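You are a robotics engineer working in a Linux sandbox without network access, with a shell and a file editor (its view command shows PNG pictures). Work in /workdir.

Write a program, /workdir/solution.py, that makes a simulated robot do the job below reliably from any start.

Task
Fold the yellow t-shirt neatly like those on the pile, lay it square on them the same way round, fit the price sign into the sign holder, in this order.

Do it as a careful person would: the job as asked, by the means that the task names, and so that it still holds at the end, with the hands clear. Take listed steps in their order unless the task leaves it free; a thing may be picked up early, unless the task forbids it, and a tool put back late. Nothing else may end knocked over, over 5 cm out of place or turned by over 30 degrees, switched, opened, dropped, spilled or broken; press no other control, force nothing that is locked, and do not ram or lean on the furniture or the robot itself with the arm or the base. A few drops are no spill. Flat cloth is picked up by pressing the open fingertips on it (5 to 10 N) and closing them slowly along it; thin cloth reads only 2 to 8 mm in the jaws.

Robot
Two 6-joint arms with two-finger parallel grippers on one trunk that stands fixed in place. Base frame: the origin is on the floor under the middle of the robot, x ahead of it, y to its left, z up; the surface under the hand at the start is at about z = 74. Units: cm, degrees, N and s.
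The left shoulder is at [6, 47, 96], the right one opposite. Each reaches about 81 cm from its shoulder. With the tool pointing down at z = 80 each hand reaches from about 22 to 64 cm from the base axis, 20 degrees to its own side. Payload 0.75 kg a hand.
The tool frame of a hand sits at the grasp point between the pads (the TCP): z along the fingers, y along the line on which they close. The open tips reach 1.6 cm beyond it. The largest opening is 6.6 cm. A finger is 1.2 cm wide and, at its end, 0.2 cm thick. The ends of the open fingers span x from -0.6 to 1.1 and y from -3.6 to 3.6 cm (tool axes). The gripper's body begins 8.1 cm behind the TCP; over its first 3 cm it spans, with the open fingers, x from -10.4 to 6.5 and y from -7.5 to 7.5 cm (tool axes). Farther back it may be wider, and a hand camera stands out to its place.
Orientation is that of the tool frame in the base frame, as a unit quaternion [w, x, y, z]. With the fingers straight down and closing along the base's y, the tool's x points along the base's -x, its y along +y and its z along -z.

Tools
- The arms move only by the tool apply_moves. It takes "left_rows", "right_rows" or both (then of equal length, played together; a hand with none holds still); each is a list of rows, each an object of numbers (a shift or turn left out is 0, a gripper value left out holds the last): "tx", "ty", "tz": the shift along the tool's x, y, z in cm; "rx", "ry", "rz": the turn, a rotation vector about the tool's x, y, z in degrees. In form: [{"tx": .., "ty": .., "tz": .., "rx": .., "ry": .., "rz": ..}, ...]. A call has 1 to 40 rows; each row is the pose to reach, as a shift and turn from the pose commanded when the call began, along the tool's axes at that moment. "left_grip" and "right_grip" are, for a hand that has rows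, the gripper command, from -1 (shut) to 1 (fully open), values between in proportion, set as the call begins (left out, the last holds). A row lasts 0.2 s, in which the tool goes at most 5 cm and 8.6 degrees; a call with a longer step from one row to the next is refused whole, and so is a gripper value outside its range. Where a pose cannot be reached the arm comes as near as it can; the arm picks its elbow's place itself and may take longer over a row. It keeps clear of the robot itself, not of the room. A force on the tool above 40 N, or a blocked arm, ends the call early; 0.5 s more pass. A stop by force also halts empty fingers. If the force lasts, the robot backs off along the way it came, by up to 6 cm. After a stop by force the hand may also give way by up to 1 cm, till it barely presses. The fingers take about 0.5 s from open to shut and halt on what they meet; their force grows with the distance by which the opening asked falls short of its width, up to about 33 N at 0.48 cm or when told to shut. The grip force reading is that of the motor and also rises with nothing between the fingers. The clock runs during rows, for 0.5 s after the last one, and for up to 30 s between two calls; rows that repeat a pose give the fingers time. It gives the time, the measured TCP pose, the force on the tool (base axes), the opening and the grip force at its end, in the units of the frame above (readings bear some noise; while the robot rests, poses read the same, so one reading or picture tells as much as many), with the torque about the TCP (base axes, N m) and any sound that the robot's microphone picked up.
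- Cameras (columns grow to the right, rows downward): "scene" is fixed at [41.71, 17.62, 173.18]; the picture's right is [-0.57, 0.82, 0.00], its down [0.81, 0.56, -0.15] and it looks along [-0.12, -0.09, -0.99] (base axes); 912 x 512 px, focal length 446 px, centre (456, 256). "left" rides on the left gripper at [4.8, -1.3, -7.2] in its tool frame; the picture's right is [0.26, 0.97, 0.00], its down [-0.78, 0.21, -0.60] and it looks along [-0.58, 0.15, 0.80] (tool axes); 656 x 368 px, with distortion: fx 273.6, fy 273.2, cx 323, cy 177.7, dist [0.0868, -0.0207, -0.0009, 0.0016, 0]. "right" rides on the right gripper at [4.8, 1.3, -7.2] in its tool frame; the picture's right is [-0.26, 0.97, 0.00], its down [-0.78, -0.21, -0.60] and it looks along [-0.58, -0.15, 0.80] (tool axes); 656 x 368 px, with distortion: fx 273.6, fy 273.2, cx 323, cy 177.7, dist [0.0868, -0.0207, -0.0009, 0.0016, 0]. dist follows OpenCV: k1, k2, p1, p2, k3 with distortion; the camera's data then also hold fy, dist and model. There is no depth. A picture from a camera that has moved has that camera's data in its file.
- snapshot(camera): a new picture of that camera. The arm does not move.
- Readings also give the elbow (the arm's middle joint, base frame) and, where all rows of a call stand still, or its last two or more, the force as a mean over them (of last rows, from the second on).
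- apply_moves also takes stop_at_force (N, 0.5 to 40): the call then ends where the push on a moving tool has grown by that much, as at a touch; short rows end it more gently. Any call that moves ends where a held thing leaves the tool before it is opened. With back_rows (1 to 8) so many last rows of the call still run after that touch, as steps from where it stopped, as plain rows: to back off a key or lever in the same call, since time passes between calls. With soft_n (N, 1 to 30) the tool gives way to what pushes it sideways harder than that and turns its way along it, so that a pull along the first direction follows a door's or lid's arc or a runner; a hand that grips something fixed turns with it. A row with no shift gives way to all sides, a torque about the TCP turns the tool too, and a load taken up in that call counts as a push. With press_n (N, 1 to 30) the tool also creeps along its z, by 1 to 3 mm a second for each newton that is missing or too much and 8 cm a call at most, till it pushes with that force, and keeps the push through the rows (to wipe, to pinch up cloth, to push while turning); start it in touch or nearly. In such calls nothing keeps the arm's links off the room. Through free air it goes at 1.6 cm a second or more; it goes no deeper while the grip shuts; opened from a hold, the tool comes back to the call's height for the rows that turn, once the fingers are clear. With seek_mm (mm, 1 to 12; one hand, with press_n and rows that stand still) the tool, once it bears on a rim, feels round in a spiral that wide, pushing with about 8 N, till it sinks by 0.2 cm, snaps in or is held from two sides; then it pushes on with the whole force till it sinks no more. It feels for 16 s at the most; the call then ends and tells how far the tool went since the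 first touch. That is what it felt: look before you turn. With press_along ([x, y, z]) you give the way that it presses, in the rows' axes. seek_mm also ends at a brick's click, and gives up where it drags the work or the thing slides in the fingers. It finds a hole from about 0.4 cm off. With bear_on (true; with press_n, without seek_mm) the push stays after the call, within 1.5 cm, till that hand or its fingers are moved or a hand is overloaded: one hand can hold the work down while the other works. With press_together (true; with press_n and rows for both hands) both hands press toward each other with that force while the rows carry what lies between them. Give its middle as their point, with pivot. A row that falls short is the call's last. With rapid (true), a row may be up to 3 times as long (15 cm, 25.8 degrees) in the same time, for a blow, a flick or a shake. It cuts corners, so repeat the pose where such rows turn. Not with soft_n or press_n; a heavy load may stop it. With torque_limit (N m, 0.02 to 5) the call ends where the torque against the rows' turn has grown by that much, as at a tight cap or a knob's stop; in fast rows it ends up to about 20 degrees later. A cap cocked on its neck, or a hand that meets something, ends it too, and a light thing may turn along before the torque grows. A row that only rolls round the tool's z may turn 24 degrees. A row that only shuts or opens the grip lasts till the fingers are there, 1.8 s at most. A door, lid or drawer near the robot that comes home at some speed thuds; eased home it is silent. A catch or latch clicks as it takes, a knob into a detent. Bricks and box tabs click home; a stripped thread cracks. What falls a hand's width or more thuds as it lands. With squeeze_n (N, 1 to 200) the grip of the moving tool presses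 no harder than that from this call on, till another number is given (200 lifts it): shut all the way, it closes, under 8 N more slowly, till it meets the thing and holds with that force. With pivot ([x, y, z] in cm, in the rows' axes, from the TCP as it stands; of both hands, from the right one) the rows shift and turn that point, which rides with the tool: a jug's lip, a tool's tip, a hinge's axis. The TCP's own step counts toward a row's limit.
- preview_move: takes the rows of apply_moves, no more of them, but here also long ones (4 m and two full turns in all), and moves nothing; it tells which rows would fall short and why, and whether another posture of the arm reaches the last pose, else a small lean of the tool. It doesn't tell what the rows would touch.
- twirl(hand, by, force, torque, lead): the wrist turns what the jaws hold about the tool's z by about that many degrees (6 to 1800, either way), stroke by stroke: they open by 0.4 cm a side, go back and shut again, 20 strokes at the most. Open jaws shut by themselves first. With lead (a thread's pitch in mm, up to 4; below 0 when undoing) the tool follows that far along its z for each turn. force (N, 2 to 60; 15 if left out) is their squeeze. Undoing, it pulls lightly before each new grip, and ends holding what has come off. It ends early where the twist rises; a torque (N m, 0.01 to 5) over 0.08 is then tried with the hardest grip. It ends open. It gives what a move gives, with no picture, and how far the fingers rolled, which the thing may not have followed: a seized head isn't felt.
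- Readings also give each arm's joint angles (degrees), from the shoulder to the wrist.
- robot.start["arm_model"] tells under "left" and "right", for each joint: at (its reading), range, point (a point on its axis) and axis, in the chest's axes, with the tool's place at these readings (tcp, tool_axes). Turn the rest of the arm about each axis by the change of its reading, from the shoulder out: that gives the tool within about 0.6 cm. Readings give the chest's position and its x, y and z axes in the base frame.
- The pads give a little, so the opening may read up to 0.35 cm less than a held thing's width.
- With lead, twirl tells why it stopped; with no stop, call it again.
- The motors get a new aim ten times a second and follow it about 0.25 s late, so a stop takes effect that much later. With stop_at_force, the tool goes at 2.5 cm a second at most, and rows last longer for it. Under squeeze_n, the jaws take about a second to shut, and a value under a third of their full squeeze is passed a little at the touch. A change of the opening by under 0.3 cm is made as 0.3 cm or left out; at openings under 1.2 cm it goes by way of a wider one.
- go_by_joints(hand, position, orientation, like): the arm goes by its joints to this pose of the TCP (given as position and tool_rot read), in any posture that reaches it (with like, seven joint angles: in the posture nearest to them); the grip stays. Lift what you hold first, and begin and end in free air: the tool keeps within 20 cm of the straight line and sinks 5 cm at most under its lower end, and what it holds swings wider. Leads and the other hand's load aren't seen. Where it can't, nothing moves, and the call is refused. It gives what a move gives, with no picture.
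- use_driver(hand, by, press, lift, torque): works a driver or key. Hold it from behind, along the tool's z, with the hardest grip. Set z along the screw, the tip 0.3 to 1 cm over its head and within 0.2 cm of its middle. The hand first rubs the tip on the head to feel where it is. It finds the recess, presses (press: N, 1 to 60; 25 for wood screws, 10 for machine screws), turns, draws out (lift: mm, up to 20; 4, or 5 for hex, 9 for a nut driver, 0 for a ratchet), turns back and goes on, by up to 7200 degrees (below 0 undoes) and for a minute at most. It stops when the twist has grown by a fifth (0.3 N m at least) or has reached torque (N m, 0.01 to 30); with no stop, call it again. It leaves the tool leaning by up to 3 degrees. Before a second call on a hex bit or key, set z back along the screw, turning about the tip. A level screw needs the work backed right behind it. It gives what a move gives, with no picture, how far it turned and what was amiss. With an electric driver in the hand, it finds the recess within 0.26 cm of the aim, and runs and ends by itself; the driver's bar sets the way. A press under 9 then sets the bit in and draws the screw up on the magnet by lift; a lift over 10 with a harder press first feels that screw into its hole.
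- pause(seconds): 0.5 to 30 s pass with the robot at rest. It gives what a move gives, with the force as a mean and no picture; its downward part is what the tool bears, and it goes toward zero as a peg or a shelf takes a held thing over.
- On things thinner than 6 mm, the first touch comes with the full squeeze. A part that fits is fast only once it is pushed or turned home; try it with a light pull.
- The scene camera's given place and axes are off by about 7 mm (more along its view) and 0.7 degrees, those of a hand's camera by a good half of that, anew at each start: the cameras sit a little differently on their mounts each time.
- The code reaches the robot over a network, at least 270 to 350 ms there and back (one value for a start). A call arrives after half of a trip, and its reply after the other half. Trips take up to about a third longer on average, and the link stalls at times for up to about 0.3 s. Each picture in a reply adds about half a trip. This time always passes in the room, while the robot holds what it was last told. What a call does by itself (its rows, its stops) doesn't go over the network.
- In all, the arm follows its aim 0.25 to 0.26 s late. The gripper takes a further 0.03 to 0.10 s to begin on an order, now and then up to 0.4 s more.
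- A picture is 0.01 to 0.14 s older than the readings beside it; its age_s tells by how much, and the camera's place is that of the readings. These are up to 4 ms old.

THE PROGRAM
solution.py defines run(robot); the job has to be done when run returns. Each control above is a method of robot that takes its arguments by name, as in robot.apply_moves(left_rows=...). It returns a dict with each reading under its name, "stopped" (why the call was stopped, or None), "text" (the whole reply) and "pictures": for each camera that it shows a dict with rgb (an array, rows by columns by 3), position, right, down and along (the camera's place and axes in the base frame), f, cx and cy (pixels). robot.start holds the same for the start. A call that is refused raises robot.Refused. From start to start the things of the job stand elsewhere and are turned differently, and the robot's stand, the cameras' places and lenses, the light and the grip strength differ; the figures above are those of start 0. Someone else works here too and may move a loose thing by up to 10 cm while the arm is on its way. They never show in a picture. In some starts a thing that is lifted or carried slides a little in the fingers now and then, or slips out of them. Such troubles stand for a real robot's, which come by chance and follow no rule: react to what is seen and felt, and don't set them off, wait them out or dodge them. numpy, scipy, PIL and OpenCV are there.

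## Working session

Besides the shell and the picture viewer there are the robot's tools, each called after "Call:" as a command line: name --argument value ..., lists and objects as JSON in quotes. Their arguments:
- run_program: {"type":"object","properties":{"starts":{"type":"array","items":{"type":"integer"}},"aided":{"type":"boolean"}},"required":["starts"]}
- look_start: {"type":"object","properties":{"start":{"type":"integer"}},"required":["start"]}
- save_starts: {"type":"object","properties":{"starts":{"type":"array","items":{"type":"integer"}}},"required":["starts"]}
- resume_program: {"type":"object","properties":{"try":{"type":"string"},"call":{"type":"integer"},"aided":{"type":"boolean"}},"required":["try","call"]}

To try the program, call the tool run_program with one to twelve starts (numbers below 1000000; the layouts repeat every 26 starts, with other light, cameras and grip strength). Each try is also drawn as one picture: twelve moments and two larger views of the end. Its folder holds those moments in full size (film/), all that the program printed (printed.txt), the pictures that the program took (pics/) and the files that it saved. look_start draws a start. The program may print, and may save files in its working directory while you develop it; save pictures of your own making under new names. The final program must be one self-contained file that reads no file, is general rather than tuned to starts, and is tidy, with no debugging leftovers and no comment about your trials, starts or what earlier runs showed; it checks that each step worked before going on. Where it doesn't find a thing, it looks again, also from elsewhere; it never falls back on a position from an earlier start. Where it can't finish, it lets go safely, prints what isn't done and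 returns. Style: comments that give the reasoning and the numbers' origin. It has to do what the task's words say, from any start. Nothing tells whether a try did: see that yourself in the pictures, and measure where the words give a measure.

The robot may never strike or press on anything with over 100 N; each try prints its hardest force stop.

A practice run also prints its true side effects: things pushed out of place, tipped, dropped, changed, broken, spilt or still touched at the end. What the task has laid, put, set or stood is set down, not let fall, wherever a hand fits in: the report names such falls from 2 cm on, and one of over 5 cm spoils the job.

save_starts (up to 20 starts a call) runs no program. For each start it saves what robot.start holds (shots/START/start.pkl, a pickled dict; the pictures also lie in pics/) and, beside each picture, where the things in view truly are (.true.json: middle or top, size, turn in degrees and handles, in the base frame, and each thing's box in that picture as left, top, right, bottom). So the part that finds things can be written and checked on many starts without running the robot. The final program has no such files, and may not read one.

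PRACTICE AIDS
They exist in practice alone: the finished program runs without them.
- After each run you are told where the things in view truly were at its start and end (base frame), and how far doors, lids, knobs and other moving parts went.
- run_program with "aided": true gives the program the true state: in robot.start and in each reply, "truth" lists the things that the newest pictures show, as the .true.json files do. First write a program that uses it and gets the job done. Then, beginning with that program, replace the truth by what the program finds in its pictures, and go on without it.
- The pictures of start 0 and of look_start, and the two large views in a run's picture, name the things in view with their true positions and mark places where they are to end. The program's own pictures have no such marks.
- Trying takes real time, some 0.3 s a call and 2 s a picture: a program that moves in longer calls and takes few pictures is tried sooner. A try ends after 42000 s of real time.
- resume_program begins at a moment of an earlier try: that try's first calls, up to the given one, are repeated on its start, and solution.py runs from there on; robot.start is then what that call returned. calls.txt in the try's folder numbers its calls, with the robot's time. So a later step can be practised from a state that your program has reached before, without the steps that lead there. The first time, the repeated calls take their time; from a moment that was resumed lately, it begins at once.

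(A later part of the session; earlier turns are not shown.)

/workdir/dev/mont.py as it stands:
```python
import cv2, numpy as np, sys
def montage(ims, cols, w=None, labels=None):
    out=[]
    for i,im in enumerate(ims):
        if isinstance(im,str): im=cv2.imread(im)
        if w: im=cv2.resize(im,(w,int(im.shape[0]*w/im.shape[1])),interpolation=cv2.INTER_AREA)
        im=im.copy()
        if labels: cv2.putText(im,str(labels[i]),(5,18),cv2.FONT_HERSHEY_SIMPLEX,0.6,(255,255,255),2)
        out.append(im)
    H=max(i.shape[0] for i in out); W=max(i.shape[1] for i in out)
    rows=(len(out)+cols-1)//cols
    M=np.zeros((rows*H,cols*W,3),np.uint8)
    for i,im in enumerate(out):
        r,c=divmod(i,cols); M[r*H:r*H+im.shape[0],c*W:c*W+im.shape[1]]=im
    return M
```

Call:
run_program --starts '[104,107,112,117,120,121,122,123,125,127,129,135]' --aided true

```text
start 104: the program ran to its end; ended at 202 s after 101 calls; force stops 0; side effects: fair pile was pushed out of place; picture: runs/039_start104/film.png
truly, at the start (base frame, cm): yellow t-shirt middle [47.8, 38.2, 77.2], its own corners (two of the hem, then the upper outer ends) [[39.8, 35.9, 74.2], [46.4, 38.4, 74.2], [53.7, 28.5, 74.1], [41.2, 44.9, 74.1]], the middle of its top edge [55.8, 36.6, 74.5], 19% lying open; price sign middle [32.0, -7.2, 76.5], turned -63.0 degrees; sign holder top [33.5, 1.0, 74.6], turned -90.0 degrees; folded yellow t-shirt middle [50.3, 3.6, 77.1], turned -86.0 degrees; folded yellow t-shirt middle [50.3, 4.1, 75.0], turned -89.0 degrees; lacquer tin middle [41.0, -26.0, 77.1], turned 0.0 degrees; lacquer tin middle [42.0, -36.0, 77.1], turned 0.0 degrees; cinnamon tin middle [65.0, 60.0, 76.3], turned -90.0 degrees; striped napkin middle [45.9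, 71.3, 76.5], its own corners [[38.0, 72.8, 74.1], [42.0, 65.0, 74.2], [41.5, 62.3, 74.1], [56.0, 75.6, 75.0]], 19% lying open; ink tin middle [75.0, -10.5, 77.1], turned -90.0 degrees
truly, at the end (base frame, cm): yellow t-shirt middle [49.5, 24.2, 74.6], its own corners (two of the hem, then the upper outer ends) [[46.0, 49.1, 74.2], [23.9, 27.1, 74.5], [37.6, 2.9, 74.9], [74.2, 33.4, 74.2]], the middle of its top edge [51.9, 22.5, 74.2], 76% lying open; price sign middle [32.0, -7.2, 76.5], turned -63.0 degrees; sign holder top [33.5, 1.0, 74.6], turned -90.0 degrees; striped napkin middle [45.9, 71.3, 76.5], its own corners [[38.0, 72.8, 74.1], [42.0, 65.0, 74.2], [41.5, 62.3, 74.1], [56.0, 75.6, 75.0]], 19% lying open; lacquer tin middle [40.5, -46.0, 77.1], turned 0.0 degrees; lacquer tin middle [42.0, -36.0, 77.1], turned 0.0 degrees
Not done: fold; the fingers get no hold of the cloth.

start 107: the program ran to its end; ended at 306 s after 163 calls; force stops 0; side effects: fair pile was pushed out of place; picture: runs/039_start107/film.png
truly, at the start (base frame, cm): yellow t-shirt middle [61.9, 24.0, 77.2], its own corners (two of the hem, then the upper outer ends) [[53.6, 24.7, 74.2], [60.8, 24.7, 74.2], [63.8, 12.7, 74.1], [58.3, 32.6, 74.1]], the middle of its top edge [68.7, 19.6, 74.5], 19% lying open; price sign middle [35.1, -24.3, 76.5], turned -67.0 degrees; sign holder top [38.5, -14.0, 74.6], turned -90.0 degrees; folded yellow t-shirt middle [55.4, -16.3, 77.1], turned -72.0 degrees; folded yellow t-shirt middle [55.2, -15.6, 75.0], turned -75.0 degrees; lacquer tin middle [46.0, -41.0, 77.1], turned 0.0 degrees; lacquer tin middle [47.0, -51.0, 77.1], turned 0.0 degrees
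truly, at the end (base frame, cm): yellow t-shirt middle [51.4, -7.8, 79.6], its own corners (two of the hem, then the upper outer ends) [[60.0, -8.4, 78.4], [61.5, -8.9, 78.3], [54.3, -4.7, 79.8], [51.2, -8.8, 78.9]], the middle of its top edge [62.6, -6.4, 78.5], 27% lying open; price sign middle [35.1, -24.3, 76.5], turned -67.0 degrees; sign holder top [38.5, -14.0, 74.6], turned -90.0 degrees; lacquer tin middle [45.5, -61.0, 77.1], turned 0.0 degrees; lacquer tin middle [47.0, -51.0, 77.1], turned 0.0 degrees; striped napkin middle [50.9, 56.3, 76.5], its own corners [[43.1, 57.8, 74.1], [47.0, 50.0, 74.2], [46.5, 47.2, 74.1], [61.0, 60.6, 75.0]], 19% lying open; lacquer tin middle [46.0, -41.0, 77.1], turned 0.0 degrees

start 112: the program ran to its end; ended at 405 s after 224 calls; force stops 1, the hardest at 50 N; side effects: fair pile was pushed out of place; picture: runs/039_start112/film.png
truly, at the start (base frame, cm): yellow t-shirt middle [55.2, 25.8, 77.2], its own corners (two of the hem, then the upper outer ends) [[47.1, 23.6, 74.2], [53.9, 26.0, 74.2], [60.9, 15.9, 74.1], [48.8, 32.6, 74.1]], the middle of its top edge [63.1, 24.0, 74.5], 19% lying open; price sign middle [31.2, -22.5, 76.5], turned -103.0 degrees; sign holder top [33.5, -14.0, 74.6], turned -90.0 degrees; folded yellow t-shirt middle [50.3, -16.3, 77.1], turned -74.0 degrees; folded yellow t-shirt middle [50.1, -15.5, 75.0], turned -77.0 degrees; lacquer tin middle [41.0, -41.0, 77.1], turned 0.0 degrees
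truly, at the end (base frame, cm): yellow t-shirt middle [47.6, -11.4, 79.4], its own corners (two of the hem, then the upper outer ends) [[56.9, -9.0, 78.3], [58.5, -17.2, 78.3], [51.6, -9.8, 78.8], [44.6, -13.9, 78.7]], the middle of its top edge [58.2, -8.6, 79.1], 29% lying open; price sign middle [31.2, -22.5, 76.5], turned -103.0 degrees; sign holder top [33.5, -14.0, 74.6], turned -90.0 degrees; lacquer tin middle [40.5, -61.0, 77.1], turned 0.0 degrees; lacquer tin middle [42.0, -51.0, 77.1], turned 0.0 degrees; striped napkin middle [45.9, 56.3, 76.5], its own corners [[38.1, 57.8, 74.1], [42.0, 50.0, 74.2], [41.5, 47.2, 74.1], [56.1, 60.6, 75.0]], 19% lying open; lacquer tin middle [41.0, -41.0, 77.1], turned 0.0 degrees

start 117: the program ran to its end; ended at 356 s after 194 calls; force stops 0; side effects: fair pile was pushed out of place; picture: runs/039_start117/film.png
truly, at the start (base frame, cm): yellow t-shirt middle [61.2, 29.7, 77.2], its own corners (two of the hem, then the upper outer ends) [[52.9, 30.2, 74.2], [60.0, 30.4, 74.2], [63.5, 18.5, 74.1], [57.3, 38.2, 74.1]], the middle of its top edge [68.2, 25.5, 74.5], 19% lying open; price sign middle [45.5, -14.4, 76.5], turned -102.0 degrees; sign holder top [38.5, -4.0, 74.6], turned -90.0 degrees; folded yellow t-shirt middle [59.2, 3.4, 77.1], turned -117.0 degrees; lacquer tin middle [46.0, -31.0, 77.1], turned 0.0 degrees; folded yellow t-shirt middle [59.0, 4.3, 75.0], turned -119.0 degrees; striped napkin middle [50.9, 66.3, 76.5], its own corners [[43.1, 67.8, 74.1], [47.1, 60.0, 74.2], [46.5, 57.2, 74.1], [61.1, 70.6, 75.0]], 19% lying open; cinnamon tin middle [70.0, 55.0, 76.3], turned -90.0 degrees; chocolate pack middle [70.0, 60.5, 76.5], turned 0.0 degrees;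 lacquer tin middle [47.0, -41.0, 77.1], turned 0.0 degrees
truly, at the end (base frame, cm): yellow t-shirt middle [55.9, -6.6, 79.7], its own corners (two of the hem, then the upper outer ends) [[66.8, -5.6, 78.3], [63.1, -16.2, 78.8], [58.2, -3.5, 81.1], [58.0, -7.3, 79.0]], the middle of its top edge [65.1, -9.9, 78.9], 27% lying open; price sign middle [33.7, -16.1, 76.5], turned -90.0 degrees; sign holder top [38.5, -4.0, 74.6], turned -90.0 degrees; lacquer tin middle [45.5, -51.0, 77.1], turned 0.0 degrees; striped napkin middle [50.9, 66.3, 76.5], its own corners [[43.1, 67.8, 74.1], [47.1, 60.0, 74.2], [46.5, 57.2, 74.1], [61.1, 70.6, 75.0]], 19% lying open; lacquer tin middle [47.0, -41.0, 77.1], turned 0.0 degrees

start 120: the program ran to its end; ended at 409 s after 222 calls; force stops 0; side effects: none; picture: runs/039_start120/film.png
truly, at the start (base frame, cm): yellow t-shirt middle [57.1, 33.7, 77.2], its own corners (two of the hem, then the upper outer ends) [[49.6, 30.0, 74.2], [55.8, 33.7, 74.2], [64.6, 25.2, 74.1], [49.5, 39.2, 74.1]], the middle of its top edge [65.2, 33.6, 74.5], 19% lying open; price sign middle [32.4, -7.5, 76.5], turned -120.0 degrees; sign holder top [33.5, 1.0, 74.6], turned -90.0 degrees; lacquer tin middle [41.0, -26.0, 77.1], turned 0.0 degrees; folded yellow t-shirt middle [56.0, -2.8, 77.1], turned -91.0 degrees; folded yellow t-shirt middle [55.9, -2.7, 75.0], turned -94.0 degrees
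truly, at the end (base frame, cm): yellow t-shirt middle [55.1, -4.9, 79.5], its own corners (two of the hem, then the upper outer ends) [[65.0, -2.1, 78.3], [65.3, -10.3, 78.3], [58.4, -1.0, 79.5], [58.3, -4.6, 78.2]], the middle of its top edge [66.3, -5.7, 78.9], 28% lying open; price sign middle [32.4, -7.5, 76.5], turned -120.0 degrees; sign holder top [33.5, 1.0, 74.6], turned -90.0 degrees; striped napkin middle [45.9, 71.3, 76.5], its own corners [[38.0, 72.8, 74.1], [42.0, 65.0, 74.2], [41.5, 62.3, 74.1], [56.0, 75.6, 75.0]], 19% lying open; lacquer tin middle [40.5, -46.0, 77.1], turned 0.0 degrees; lacquer tin middle [42.0, -36.0, 77.1], turned 0.0 degrees

start 121: the program ran to its end; ended at 514 s after 287 calls; force stops 0; side effects: none; picture: runs/039_start121/film.png
truly, at the start (base frame, cm): yellow t-shirt middle [64.7, 35.3, 77.2], its own corners (two of the hem, then the upper outer ends) [[57.7, 30.7, 74.2], [63.3, 35.1, 74.2], [73.1, 27.6, 74.1], [56.5, 39.8, 74.1]], the middle of its top edge [72.8, 36.0, 74.5], 19% lying open; price sign middle [47.5, -8.1, 76.5], turned -71.0 degrees; sign holder top [43.5, -4.0, 74.6], turned -90.0 degrees; lacquer tin middle [51.0, -31.0, 77.1], turned 0.0 degrees; folded yellow t-shirt middle [65.8, -3.7, 77.1], turned -95.0 degrees; folded yellow t-shirt middle [65.6, -3.9, 75.0], turned -98.0 degrees; lacquer tin middle [52.0, -41.0, 77.1], turned 0.0 degrees
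truly, at the end (base frame, cm): yellow t-shirt middle [61.7, -2.3, 79.3], its own corners (two of the hem, then the upper outer ends) [[72.9, 0.1, 78.3], [70.6, -9.4, 78.3], [63.0, -1.3, 78.9], [62.0, -4.3, 78.3]], the middle of its top edge [72.4, -2.8, 79.5], 30% lying open; price sign middle [43.5, -4.1, 77.1], turned -90.0 degrees; sign holder top [43.5, -4.0, 74.6], turned -90.0 degrees; lacquer tin middle [50.5, -51.0, 77.1], turned 0.0 degrees; striped napkin middle [55.9, 66.3, 76.5], its own corners [[48.0, 67.8, 74.1], [52.0, 60.0, 74.2], [51.5, 57.3, 74.1], [66.0, 70.6, 75.0]], 19% lying open; lacquer tin middle [52.0, -41.0, 77.1], turned 0.0 degrees

start 122: the program ran to its end; ended at 489 s after 255 calls; force stops 0; side effects: none; picture: runs/039_start122/film.png
truly, at the start (base frame, cm): yellow t-shirt middle [56.0, 39.6, 77.2], its own corners (two of the hem, then the upper outer ends) [[47.8, 38.0, 74.2], [54.7, 40.0, 74.2], [61.0, 29.4, 74.1], [50.0, 46.9, 74.1]], the middle of its top edge [63.8, 37.3, 74.5], 19% lying open; price sign middle [50.3, -12.3, 76.5], turned -67.0 degrees; sign holder top [43.5, 1.0, 74.6], turned -90.0 degrees; lacquer tin middle [51.0, -26.0, 77.1], turned 0.0 degrees; folded yellow t-shirt middle [65.9, 6.9, 77.1], turned -109.0 degrees; folded yellow t-shirt middle [65.7, 7.5, 75.0], turned -112.0 degrees; lacquer tin middle [52.0, -36.0, 77.1], turned 0.0 degrees
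truly, at the end (base frame, cm): yellow t-shirt middle [66.5, 6.7, 79.6], its own corners (two of the hem, then the upper outer ends) [[78.8, 5.6, 78.3], [74.9, -3.6, 78.2], [64.5, 5.3, 79.1], [67.7, 4.8, 78.3]], the middle of its top edge [75.6, 2.8, 79.0], 28% lying open; price sign middle [43.4, 0.8, 77.1], turned -90.0 degrees; sign holder top [43.5, 1.0, 74.6], turned -90.0 degrees; lacquer tin middle [50.5, -46.0, 77.1], turned 0.0 degrees; striped napkin middle [55.9, 71.3, 76.5], its own corners [[48.1, 72.8, 74.1], [52.1, 65.0, 74.2], [51.5, 62.2, 74.1], [66.1, 75.6, 75.0]], 19% lying open

start 123: the program ran to its end; ended at 336 s after 189 calls; force stops 0; side effects: fair pile was pushed out of place; picture: runs/039_start123/film.png
truly, at the start (base frame, cm): yellow t-shirt middle [60.5, 17.1, 77.2], its own corners (two of the hem, then the upper outer ends) [[52.3, 16.2, 74.2], [59.3, 17.6, 74.2], [64.7, 6.5, 74.1], [55.3, 24.9, 74.1]], the middle of its top edge [68.1, 14.2, 74.5], 19% lying open; price sign middle [34.6, -15.6, 76.5], turned -66.0 degrees; sign holder top [38.5, -14.0, 74.6], turned -90.0 degrees; folded yellow t-shirt middle [57.4, -16.0, 77.1], turned -83.0 degrees; folded yellow t-shirt middle [57.5, -15.3, 75.0], turned -86.0 degrees; lacquer tin middle [46.0, -41.0, 77.1], turned 0.0 degrees
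truly, at the end (base frame, cm): yellow t-shirt middle [54.4, -7.4, 79.6], its own corners (two of the hem, then the upper outer ends) [[63.6, -6.8, 78.3], [62.6, -11.0, 79.4], [55.1, -5.9, 80.5], [53.8, -8.0, 78.4]], the middle of its top edge [65.8, -7.5, 79.6], 31% lying open; price sign middle [34.6, -15.6, 76.5], turned -66.0 degrees; sign holder top [38.5, -14.0, 74.6], turned -90.0 degrees; lacquer tin middle [45.5, -61.0, 77.1], turned 0.0 degrees; lacquer tin middle [47.0, -51.0, 77.1], turned 0.0 degrees; striped napkin middle [50.9, 56.3, 76.5], its own corners [[43.1, 57.8, 74.1], [47.0, 50.0, 74.2], [46.5, 47.2, 74.1], [61.1, 60.6, 75.0]], 19% lying open; lacquer tin middle [46.0, -41.0, 77.1], turned 0.0 degrees

start 125: the program ran to its end; ended at 313 s after 170 calls; force stops 0; side effects: fair pile was pushed out of place; picture: runs/039_start125/film.png
truly, at the start (base frame, cm): yellow t-shirt middle [55.0, 35.1, 77.2], its own corners (two of the hem, then the upper outer ends) [[46.8, 33.4, 74.2], [53.7, 35.5, 74.2], [60.1, 25.0, 74.1], [49.0, 42.3, 74.1]], the middle of its top edge [62.8, 32.9, 74.5], 19% lying open; price sign middle [38.9, -13.5, 76.5], turned -66.0 degrees; sign holder top [38.5, -4.0, 74.6], turned -90.0 degrees; folded yellow t-shirt middle [57.0, -1.8, 77.1], turned -102.0 degrees; folded yellow t-shirt middle [56.9, -1.8, 75.0], turned -105.0 degrees; lacquer tin middle [46.0, -31.0, 77.1], turned 0.0 degrees; lacquer tin middle [47.0, -41.0, 77.1], turned 0.0 degrees
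truly, at the end (base frame, cm): yellow t-shirt middle [55.7, -7.6, 78.8], its own corners (two of the hem, then the upper outer ends) [[64.5, -0.6, 78.2], [66.2, -15.7, 78.3], [61.1, -4.6, 78.3], [57.9, -7.2, 78.3]], the middle of its top edge [66.7, -9.4, 78.9], 30% lying open; price sign middle [38.9, -13.5, 76.5], turned -66.0 degrees; sign holder top [38.5, -4.0, 74.6], turned -90.0 degrees; lacquer tin middle [45.5, -51.0, 77.1], turned 0.0 degrees; striped napkin middle [50.9, 66.3, 76.5], its own corners [[43.1, 67.8, 74.1], [47.1, 60.0, 74.2], [46.5, 57.2, 74.1], [61.1, 70.6, 75.0]], 19% lying open; lacquer tin middle [47.0, -41.0, 77.1], turned 0.0 degrees

start 127: the program ran to its end; ended at 449 s after 237 calls; force stops 0; side effects: none; picture: runs/039_start127/film.png
truly, at the start (base frame, cm): yellow t-shirt middle [57.9, 29.6, 77.2], its own corners (two of the hem, then the upper outer ends) [[49.6, 29.2, 74.2], [56.7, 30.1, 74.2], [61.4, 18.7, 74.1], [53.1, 37.7, 74.1]], the middle of its top edge [65.3, 26.2, 74.5], 19% lying open; price sign middle [46.4, -18.3, 76.5], turned -68.0 degrees; sign holder top [43.5, -9.0, 74.6], turned -90.0 degrees
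truly, at the end (base frame, cm): yellow t-shirt middle [62.2, -10.3, 79.3], its own corners (two of the hem, then the upper outer ends) [[72.4, -9.2, 78.3], [71.6, -17.3, 78.5], [61.8, -9.0, 78.6], [62.8, -13.8, 78.3]], the middle of its top edge [72.6, -10.9, 79.1], 31% lying open; price sign middle [43.4, -9.2, 77.1], turned -90.0 degrees; sign holder top [43.5, -9.0, 74.6], turned -90.0 degrees; lacquer tin middle [50.5, -56.0, 77.1], turned 0.0 degrees; striped napkin middle [55.9, 61.3, 76.5], its own corners [[48.1, 62.8, 74.1], [52.0, 55.0, 74.2], [51.5, 52.2, 74.1], [66.1, 65.6, 75.0]], 19% lying open; lacquer tin middle [52.0, -46.0, 77.1], turned 0.0 degrees

start 129: the program ran to its end; ended at 483 s after 224 calls; force stops 0; side effects: none; picture: runs/039_start129/film.png
truly, at the start (base frame, cm): yellow t-shirt middle [57.1, 24.5, 77.2], its own corners (two of the hem, then the upper outer ends) [[48.9, 25.7, 74.2], [56.0, 25.3, 74.2], [58.5, 13.2, 74.1], [54.0, 33.3, 74.1]], the middle of its top edge [63.7, 19.8, 74.5], 19% lying open; price sign middle [46.6, -17.8, 76.5], turned -70.0 degrees; sign holder top [43.5, -4.0, 74.6], turned -90.0 degrees; lacquer tin middle [51.0, -31.0, 77.1], turned 0.0 degrees; folded yellow t-shirt middle [64.4, -1.7, 77.1], turned -67.0 degrees; folded yellow t-shirt middle [64.1, -1.4, 75.0], turned -70.0 degrees; striped napkin middle [55.9, 66.3, 76.5], its own corners [[48.0, 67.8, 74.1], [52.0, 60.0, 74.2], [51.5, 57.3, 74.1], [66.0, 70.6, 75.0]], 19% lying open; cinnamon tin middle [75.0, 55.0, 76.3], turned -90.0 degrees; lacquer tin middle [52.0, -41.0, 77.1], turned 0.0 degrees
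truly, at the end (base frame, cm): yellow t-shirt middle [70.0, 23.3, 76.4], its own corners (two of the hem, then the upper outer ends) [[72.5, 24.0, 74.7], [68.8, 23.7, 74.1], [69.9, 11.2, 75.3], [77.0, 29.7, 74.5]], the middle of its top edge [69.9, 25.3, 75.0], 20% lying open; price sign middle [43.4, -4.1, 77.1], turned -90.0 degrees; sign holder top [43.5, -4.0, 74.6], turned -90.0 degrees; lacquer tin middle [50.5, -51.0, 77.1], turned 0.0 degrees; striped napkin middle [55.9, 66.3, 76.5], its own corners [[48.0, 67.8, 74.1], [52.0, 60.0, 74.2], [51.5, 57.3, 74.1], [66.0, 70.6, 75.0]], 19% lying open; lacquer tin middle [52.0, -41.0, 77.1], turned 0.0 degrees
Not done: fold; the shirt slipped from the fingers.

start 135: the program ran to its end; ended at 397 s after 213 calls; force stops 0; side effects: fair pile was pushed out of place; picture: runs/039_start135/film.png
truly, at the start (base frame, cm): yellow t-shirt middle [53.8, 39.3, 77.2], its own corners (two of the hem, then the upper outer ends) [[46.8, 34.7, 74.2], [52.4, 39.1, 74.2], [62.2, 31.6, 74.1], [45.6, 43.8, 74.1]], the middle of its top edge [61.9, 40.0, 74.5], 19% lying open; price sign middle [45.1, -11.0, 76.5], turned -122.0 degrees; sign holder top [38.5, 1.0, 74.6], turned -90.0 degrees; folded yellow t-shirt middle [58.0, 4.3, 77.1], turned -89.0 degrees; lacquer tin middle [46.0, -26.0, 77.1], turned 0.0 degrees; folded yellow t-shirt middle [57.8, 4.6, 75.0], turned -92.0 degrees; lacquer tin middle [47.0, -36.0, 77.1], turned 0.0 degrees
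truly, at the end (base frame, cm): yellow t-shirt middle [58.1, -5.1, 79.5], its own corners (two of the hem, then the upper outer ends) [[63.5, -10.6, 78.3], [67.2, -10.6, 78.4], [59.8, -2.2, 80.5], [58.5, -3.9, 78.3]], the middle of its top edge [70.1, -7.9, 80.7], 30% lying open; price sign middle [34.9, -9.1, 76.5], turned -94.0 degrees; sign holder top [38.5, 1.0, 74.6], turned -90.0 degrees; lacquer tin middle [45.5, -46.0, 77.1], turned 0.0 degrees; striped napkin middle [50.9, 71.3, 76.5], its own corners [[43.0, 72.8, 74.1], [47.0, 65.0, 74.2], [46.5, 62.3, 74.1], [61.0, 75.6, 75.0]], 19% lying open; lacquer tin middle [47.0, -36.0, 77.1], turned 0.0 degrees
Not done: fold; the shirt does not lie neatly folded and square on the pile.
```

```bash
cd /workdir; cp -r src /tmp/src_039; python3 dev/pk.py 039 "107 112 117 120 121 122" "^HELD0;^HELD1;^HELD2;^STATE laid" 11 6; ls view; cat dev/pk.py
```

```text
a.jpg
b.jpg
d034.jpg
m1.jpg
m2.jpg
p034.jpg
"""pk.py run "starts" [pattern] [scale]: bare pile and packet in the pile's frame, calibrated camera"""
import sys,glob,re,json,numpy as np,cv2; sys.path.insert(0,'/workdir/dev')
from mont import montage
src=''.join(open(f'/workdir/src/p{i}.py').read() for i in(1,2,3)); log=lambda *a:None; exec(src)
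def load(f):
    p=json.load(open(f[:-4]+'.json')); p['rgb']=cv2.imread(f)[...,::-1].copy(); return p
def nums(s): return [float(x) for x in re.findall(r'-?\d+\.?\d*(?:e[-+]?\d+)?',s)]
def shots(d):
    fs=sorted(glob.glob(d+'/pics/*_scene.png')); lines=open(d+'/log.txt').read().split('\n')
    cnt=np.cumsum([bool(re.match(r'  snap \d+ scene',l)) for l in lines]); off=len(fs)-1-cnt[-1]
    c=nums(next(l for l in lines if l.startswith('CAL'))); err=(np.array(c[1:4]),Rot.from_rotvec(c[4:7],degrees=True))
    def get(pat,k=0,dd=0):
        hits=[i for i,l in enumerate(lines) if re.search(pat,l)]
        if not hits or k>=len(hits): return None
        p=load(fs[cnt[hits[k]]+off+dd]); v=View(p,*err); v.rgb=p['rgb']; return v
    return lines,get
def rect(v,P,z,s,R=(16,16)):
    g=np.stack(np.meshgrid(np.arange(R[0],-R[0],-1/s),np.arange(R[1],-R[1],-1/s),z,indexing='ij'),-1)[:,:,0]
    uv=v.project(P.to_base(g)).astype(np.float32); im=cv2.remap(v.rgb,uv[...,0],uv[...,1],cv2.INTER_CUBIC)[...,::-1].copy()
    for m,c in((0,(255,255,255)),(2.5,(0,0,255))):
        cv2.rectangle(im,(int((R[1]-9.45-m)*s),int((R[0]-11.45-m)*s)),(int((R[1]+9.45+m)*s),int((R[0]+11.45+m)*s)),c,1)
    return im
def pile_of(lines):
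    l=next(l for l in lines if l.startswith('DOUBLED PLAN')); q=nums(l); F=Place(vec(q[0],q[1],0),q[2]); return Place(vec(q[3],q[4],0),q[5]) if len(q)>3 else Place(F(11.2,-3.3),q[2])
if __name__=='__main__':
    run=sys.argv[1]; pat=sys.argv[3] if len(sys.argv)>3 else '^STATE laid'; s=float(sys.argv[4]) if len(sys.argv)>4 else 11; L=[]
    for n in sys.argv[2].split():
        lines,get=shots(f'/workdir/runs/{run}_start{n}')
        try: P=pile_of(lines)
        except StopIteration: continue
        for p in pat.split(';'):
            v=get(p)
            if v: L.append((rect(v,P,77.5 if 'FLAT' in p else 79.8,s,(16,23 if 'DOUBLED' in p else 16)),n))
    cv2.imwrite('/workdir/view/a.jpg',montage([a for a,_ in L],int(sys.argv[5]) if len(sys.argv)>5 else 6,None,[b for _,b in L]))
```

```bash
cd /workdir; for s in 104 107 112 117 120 121 122 123 125 127 129 135; do echo "== $s"; grep -E "^(HELD|HEM|TWISTS|STATE|   REL|SLEEVES|DOUBLED PLAN|FLAT PLAN)" runs/039_start$s/log.txt | cut -c1-190 | grep -v "^STATE"; done
```

```text
== 104
FLAT PLAN (34.9 36.8 h-40.0)
SLEEVES [28.5 19.  74. ] [ 31. -24.  74.]
== 107
FLAT PLAN (42.6 34.1 h-55.0)
DOUBLED PLAN (42.6 -5.6 h6.8) (54.1 -8.0 h6.8)
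HELD AT [ 3.51 -8.53 79.2 ] [19.8  -8.45 79.07] [-8.93 -3.62 79.2 ] [ 7.35 -3.19 79.07] {'right': np.float64(41.026484256886), 'left': np.float64(-25.638533316408285)}
HEM 26.12 5.88 0.29 [-2.36 -0.41  6.62]
TWISTS 31 8
HELD0
   REL [5.8, -1.3, 7.3, -2.3, 0.3, 2.5, -2.7, 1.4, 8.8, 0.5] [-10.2, -7.1, 9.9, -6.7, 8.8, 7.9, -12.7, 7.9] 82.3
HELD1
   REL [6.9, -1.1, 7.6, -2.4, 0.4, 3.5, -2.8, -0.6, 8.9, 0.3] [-10.2, -7.0, 9.7, -6.8, 9.2, 7.6, -12.4, 7.3] 82.3
HELD2
   REL [5.9, -1.2, 7.2, -2.1, 0.6, 3.1, -3.0, -0.5, 8.7, 0.4] [-10.2, -6.8, 9.6, -6.6, 8.9, 8.0, -12.7, 8.0] 82.1
   REL [5.8, -1.1, 7.2, -1.8, 0.6, 3.2, -3.0, -0.5, 8.6, 0.6] [-10.0, -8.7, 10.1, -5.7, 8.9, 8.0, -12.9, 8.1] 81.8
== 112
FLAT PLAN (30.9 25.6 h-20.0)
SLEEVES [29.5 19.  74. ] [ 28.5 -24.   74. ]
DOUBLED PLAN (36.7 -9.2 h9.7) (48.4 -11.0 h9.7)
HELD AT [ 2.66 -8.55 78.74] [19.98 -7.8  79.32] [-9.21 -3.17 78.74] [ 8.12 -2.43 79.32] {'right': np.float64(42.68251026174222), 'left': np.float64(-33.64158726055555)}
HEM 19.38 5.06 0.32 [-2.14 -0.28  6.98]
HEM 19.38 9.31 0.63 [-1.84 -0.36  8.27]
TWISTS 28 8
HELD0
   REL [7.5, 3.6, 8.3, -6.6, 3.0, 0.4, -2.9, -0.4, 9.0, 1.3] [-9.1, -8.5, 8.4, -7.5, 8.2, 10.1, -13.4, 7.4] 82.8
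HELD1
   REL [7.8, 3.6, 8.3, -6.4, 2.2, 0.3, -2.5, -1.2, 9.0, 1.4] [-9.1, -8.5, 8.4, -7.4, 8.4, 10.1, -13.0, 7.9] 83.1
HELD2
   REL [8.7, 0.5, 8.3, -6.3, 3.4, 0.7, -4.2, -2.3, 10.1, 0.7] [-9.7, -7.6, 7.0, -9.2, 10.0, 8.3, -10.1, 9.7] 82.8
   REL [8.7, 0.5, 8.9, -7.8, 3.4, 0.7, -4.2, -2.2, 10.1, 0.7] [-9.7, -9.1, 10.0, -9.4, 10.0, 8.3, -10.1, 9.8] 81.7
== 117
FLAT PLAN (42.9 35.1 h-60.0)
DOUBLED PLAN (46.7 0.1 h-12.2) (56.9 -5.9 h-12.2)
HELD AT [ 2.41 -8.17 79.36] [19.41 -8.1  79.27] [-9.37 -3.26 79.36] [ 7.61 -3.82 79.27] {'right': np.float64(18.607487221868926), 'left': np.float64(-29.392512778131074)}
HEM 23.12 6.62 0.35 [-2.03  0.17  6.14]
HEM 23.12 7.5 0.45 [-2.05  0.08  6.44]
TWISTS 23 -13
HELD0
   REL [8.1, 1.8, 7.7, -8.7, -0.1, 2.6, -1.3, -1.1, 8.8, -1.4] [-9.9, -8.0, 8.5, -9.4, 8.3, 9.4, -11.3, 6.4] 82.3
HELD1
   REL [7.5, 1.5, 7.7, -8.2, 0.4, 3.2, -0.3, -1.5, 8.8, -1.3] [-9.7, -7.6, 9.2, -8.5, 8.4, 9.5, -11.5, 7.4] 82.8
HELD2
   REL [9.6, 2.3, 7.9, -8.1, 0.6, 2.6, 1.4, -1.1, 8.5, -1.3] [-10.0, -7.9, 8.1, -9.3, 7.7, 9.8, -8.1, 7.7] 83.8
   REL [9.6, 2.4, 8.2, -8.8, 0.8, 2.6, 1.4, -1.1, 8.9, -2.2] [-10.5, -9.5, 9.3, -10.2, 8.2, 9.0, -8.9, 6.9] 83.8
== 120
FLAT PLAN (30.9 30.6 h-20.0)
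SLEEVES [28.5 19.  74. ] [ 27. -24.  74.]
DOUBLED PLAN (43.6 -2.1 h0.5) (54.8 -5.7 h0.5)
HELD AT [ 2.41 -8.47 79.51] [20.02 -8.37 79.19] [-8.89 -3.36 79.51] [ 8.71 -3.51 79.19] {'right': np.float64(32.72664205669494), 'left': np.float64(-15.273357943305061)}
HEM 7.44 0.81 0.29 [-2.29 -0.11  6.26]
HEM 7.44 0.31 0.35 [-2.28 -0.21  6.28]
HEM 7.44 0.12 0.34 [-2.26 -0.08  6.31]
TWISTS 39 0
HELD0
   REL [11.3, 3.8, 10.3, -5.7, 3.8, 3.7, 4.1, 0.7, 11.9, -1.2] [-10.0, -6.9, 12.5, -5.3, 12.0, 8.8, -9.1, 7.0] 82.5
HELD1
   REL [11.1, 3.4, 10.5, -5.3, 4.5, 4.8, 4.2, 0.7, 12.1, -0.9] [-10.0, -5.3, 12.7, -5.4, 12.6, 8.0, -8.9, 8.3] 82.4
HELD2
   REL [10.3, 3.5, 10.4, -4.9, 3.7, 4.5, 3.5, 1.0, 11.4, -0.6] [-10.2, -6.3, 12.2, -5.2, 11.4, 8.3, -10.0, 7.8] 82.1
   REL [10.2, 3.5, 10.5, -4.7, 3.6, 4.6, 3.5, 1.0, 11.5, -0.2] [-9.9, -7.4, 8.9, -9.0, 11.5, 8.7, -10.2, 7.8] 81.8
== 121
FLAT PLAN (45.6 36.1 h-55.0)
DOUBLED PLAN (48.0 -0.5 h-6.9) (58.7 -5.5 h-6.9)
HELD AT [ 2.55 -8.49 79.02] [20.13 -8.42 78.86] [-9.61 -4.78 79.02] [ 7.96 -5.21 78.86] {'right': np.float64(24.431677376036017), 'left': np.float64(-23.568322623963983)}
HEM 19.81 5.81 0.27 [-2.22  0.08  6.04]
HEM 19.81 5.88 0.34 [-2.34  0.07  6.16]
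HEM 19.81 7.12 0.38 [-2.37  0.29  6.24]
TWISTS 29 -6
HELD0
   REL [8.3, 5.8, 8.3, -6.7, 0.2, 0.8, -2.0, -0.3, 9.1, 1.2] [-10.1, -8.4, 8.5, -7.9, 8.9, 10.7, -11.7, 10.2] 82.6
HELD1
   REL [9.6, 5.4, 8.3, -6.5, 0.1, 1.6, 0.4, -1.3, 9.4, 0.9] [-10.3, -8.4, 8.4, -7.8, 9.7, 10.6, -10.6, 9.8] 82.6
HELD2
   REL [9.8, 3.5, 8.2, -6.2, -0.0, 1.3, -0.7, -1.7, 9.5, 0.5] [-11.0, -7.9, 8.5, -7.9, 10.2, 9.7, -9.8, 10.1] 82.7
   REL [9.8, 3.5, 8.2, -6.1, -0.0, 1.4, -0.7, -1.7, 9.5, 0.5] [-11.3, -8.3, 8.7, -8.3, 10.2, 9.7, -9.8, 10.3] 81.6
== 122
FLAT PLAN (45.9 37.1 h-60.0)
DOUBLED PLAN (47.2 -1.2 h1.5) (58.5 -4.6 h1.5)
HELD AT [ 3.46 -8.81 78.94] [19.77 -7.96 78.92] [-9.43 -5.08 78.94] [ 6.9  -4.53 78.92] {'right': np.float64(33.43459848777413), 'left': np.float64(-19.36101791103389)}
HEM 27.38 6.38 0.43 [-2.17 -0.51  6.08]
TWISTS 33 1
HELD0
   REL [10.0, 5.6, 10.0, -5.7, -1.6, 3.2, 1.4, 0.8, 8.9, -0.2] [-10.6, -7.8, 9.1, -8.8, 10.7, 10.0, -9.6, 11.5] 82.1
HELD1
   REL [12.2, 2.9, 9.7, -4.8, -2.2, -2.6, 1.5, -2.3, 9.1, 0.0] [-10.2, -8.1, 9.4, -8.2, 10.9, 9.4, -10.2, 4.6] 83.3
HELD2
   REL [11.5, 2.2, 10.3, -6.4, -2.2, -2.1, 1.2, -2.1, 9.2, -0.2] [-10.0, -8.0, 9.7, -8.6, 11.3, 9.0, -10.4, 5.8] 83.4
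   REL [11.5, 2.1, 10.5, -7.9, -2.0, -2.6, 1.2, -2.1, 9.3, -1.7] [-10.7, -9.4, 9.2, -11.1, 10.9, 8.7, -7.3, 7.7] 83.4
== 123
FLAT PLAN (42.3 32.9 h-50.0)
DOUBLED PLAN (43.6 -6.0 h6.3) (55.2 -8.5 h6.3)
HELD AT [ 3.67 -8.54 79.28] [19.74 -8.65 79.22] [-9.38 -3.67 79.28] [ 6.68 -4.01 79.22] {'right': np.float64(38.4444422850191), 'left': np.float64(-33.005227382252585)}
HEM 14.81 2.56 0.38 [-2.26 -0.21  6.42]
TWISTS 23 6
HELD0
   REL [7.7, 0.3, 5.9, -3.1, 1.5, 2.1, -1.7, 0.7, 10.3, -0.7] [-10.7, -7.3, 11.9, -5.2, 11.9, 7.8, -11.9, 8.4] 82.4
HELD1
   REL [9.3, 0.7, 7.3, -3.4, 1.1, 3.0, -1.3, -0.2, 10.6, -0.7] [-10.2, -6.8, 11.1, -5.6, 12.6, 7.4, -10.3, 8.3] 82.1
HELD2
   REL [8.6, 0.7, 7.1, -3.3, 0.1, 2.4, -1.3, 0.6, 10.4, -0.4] [-10.5, -7.5, 11.1, -5.7, 12.4, 7.9, -11.3, 8.1] 82.1
   REL [8.6, 0.7, 7.1, -3.3, 0.2, 2.5, -1.3, 0.6, 10.7, -0.2] [-10.5, -7.3, 11.6, -5.5, 12.4, 8.0, -9.1, 10.2] 82.2
== 125
FLAT PLAN (41.9 37.1 h-60.0)
DOUBLED PLAN (47.3 -3.4 h-6.0) (58.1 -8.3 h-6.0)
HELD AT [ 2.3  -8.63 79.02] [19.49 -8.93 78.65] [-8.98 -3.   79.02] [ 8.19 -3.59 78.65] {'right': np.float64(25.999967271340825), 'left': np.float64(-22.000032728659175)}
HEM 15.25 5.69 0.34 [-2.28  0.14  6.28]
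HEM 15.25 5.75 0.42 [-2.03 -0.53  6.41]
TWISTS 31 -4
HELD0
   REL [5.8, 5.1, 8.0, -6.5, 3.3, 3.7, -0.1, 0.1, 9.0, -0.8] [-11.2, -7.1, 8.4, -8.2, 6.7, 10.1, -13.5, 8.8] 83.5
HELD1
   REL [6.3, 7.7, 8.0, -6.9, 2.9, 4.7, 0.5, 1.1, 9.1, -0.4] [-10.7, -6.9, 8.1, -8.4, 7.3, 10.0, -13.2, 9.2] 83.1
HELD2
   REL [5.6, 8.2, 8.6, -7.2, 2.6, 3.9, -0.3, 1.0, 8.8, -0.5] [-11.0, -7.1, 8.6, -8.7, 6.2, 10.3, -13.8, 8.3] 82.9
   REL [5.6, 8.3, 8.9, -6.6, 2.6, 3.9, -0.3, 1.0, 8.7, -0.2] [-11.2, -8.5, 8.8, -9.9, 6.2, 10.3, -13.9, 8.5] 81.0
== 127
FLAT PLAN (42.9 31.8 h-40.0)
DOUBLED PLAN (47.7 -4.5 h-3.1) (58.7 -8.8 h-3.1)
HELD AT [ 2.86 -8.3  78.5 ] [20.04 -8.14 78.97] [-9.1  -4.45 78.5 ] [ 8.09 -4.26 78.97] {'right': np.float64(29.987164102429475), 'left': np.float64(-40.7686183071212)}
HEM 25.62 5.25 0.36 [-2.27 -0.32  6.06]
TWISTS 13 1
HELD0
   REL [9.3, 5.4, 9.0, -7.1, -1.9, 0.3, 1.9, -1.7, 8.8, 0.9] [-9.8, -9.1, 9.7, -7.9, 9.9, 10.8, -12.0, 8.5] 82.5
HELD1
   REL [9.3, 3.8, 8.5, -5.6, -1.7, 1.1, 0.3, -2.8, 9.0, 0.9] [-9.9, -8.7, 10.0, -7.7, 10.2, 10.3, -11.5, 9.6] 83.2
HELD2
   REL [8.4, 2.6, 8.6, -5.6, -2.2, 1.3, -0.6, -3.3, 8.7, 0.9] [-9.7, -9.0, 9.8, -8.1, 9.9, 9.8, -12.1, 9.3] 83.4
   REL [8.4, 2.6, 8.6, -5.5, -2.2, 1.3, -0.6, -3.3, 8.7, 1.0] [-9.2, -10.1, 10.3, -8.6, 9.9, 9.8, -12.1, 9.4] 82.4
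== 129
FLAT PLAN (44.1 32.5 h-45.0)
DOUBLED PLAN (49.4 -4.3 h17.1) (61.2 -4.5 h17.1)
== 135
FLAT PLAN (43.1 33.5 h-45.0)
DOUBLED PLAN (47.5 -2.3 h-5.0) (58.3 -7.0 h-5.0)
HELD AT [ 2.2  -8.63 79.07] [19.52 -8.37 78.41] [-9.19 -4.43 79.07] [ 8.13 -4.23 78.41] {'right': np.float64(27.85278166292015), 'left': np.float64(-24.302247026526295)}
HEM 30.56 5.19 0.29 [-2.51  0.07  6.39]
TWISTS 29 -2
HELD0
   REL [6.5, -1.9, 8.5, -3.4, 0.0, 4.0, -2.3, 3.1, 10.9, -0.1] [-11.4, -5.5, 10.6, -6.1, 7.9, 10.1, -8.6, 9.7] 82.6
HELD1
   REL [5.6, -3.5, 8.6, -3.4, 0.6, 4.2, -0.7, 2.7, 11.2, -0.4] [-11.0, -6.1, 10.8, -6.3, 7.6, 10.7, -11.3, 7.3] 82.5
HELD2
   REL [5.5, -3.3, 8.9, -3.6, 1.0, 4.8, -0.1, 3.1, 11.3, -0.3] [-10.5, -6.4, 10.5, -6.3, 7.9, 10.9, -11.1, 7.4] 82.3
   REL [5.5, -3.2, 9.1, -2.8, 1.0, 4.9, -0.1, 3.1, 11.8, 0.1] [-10.5, -7.1, 10.6, -7.0, 7.7, 11.0, -11.4, 7.1] 82.3
```

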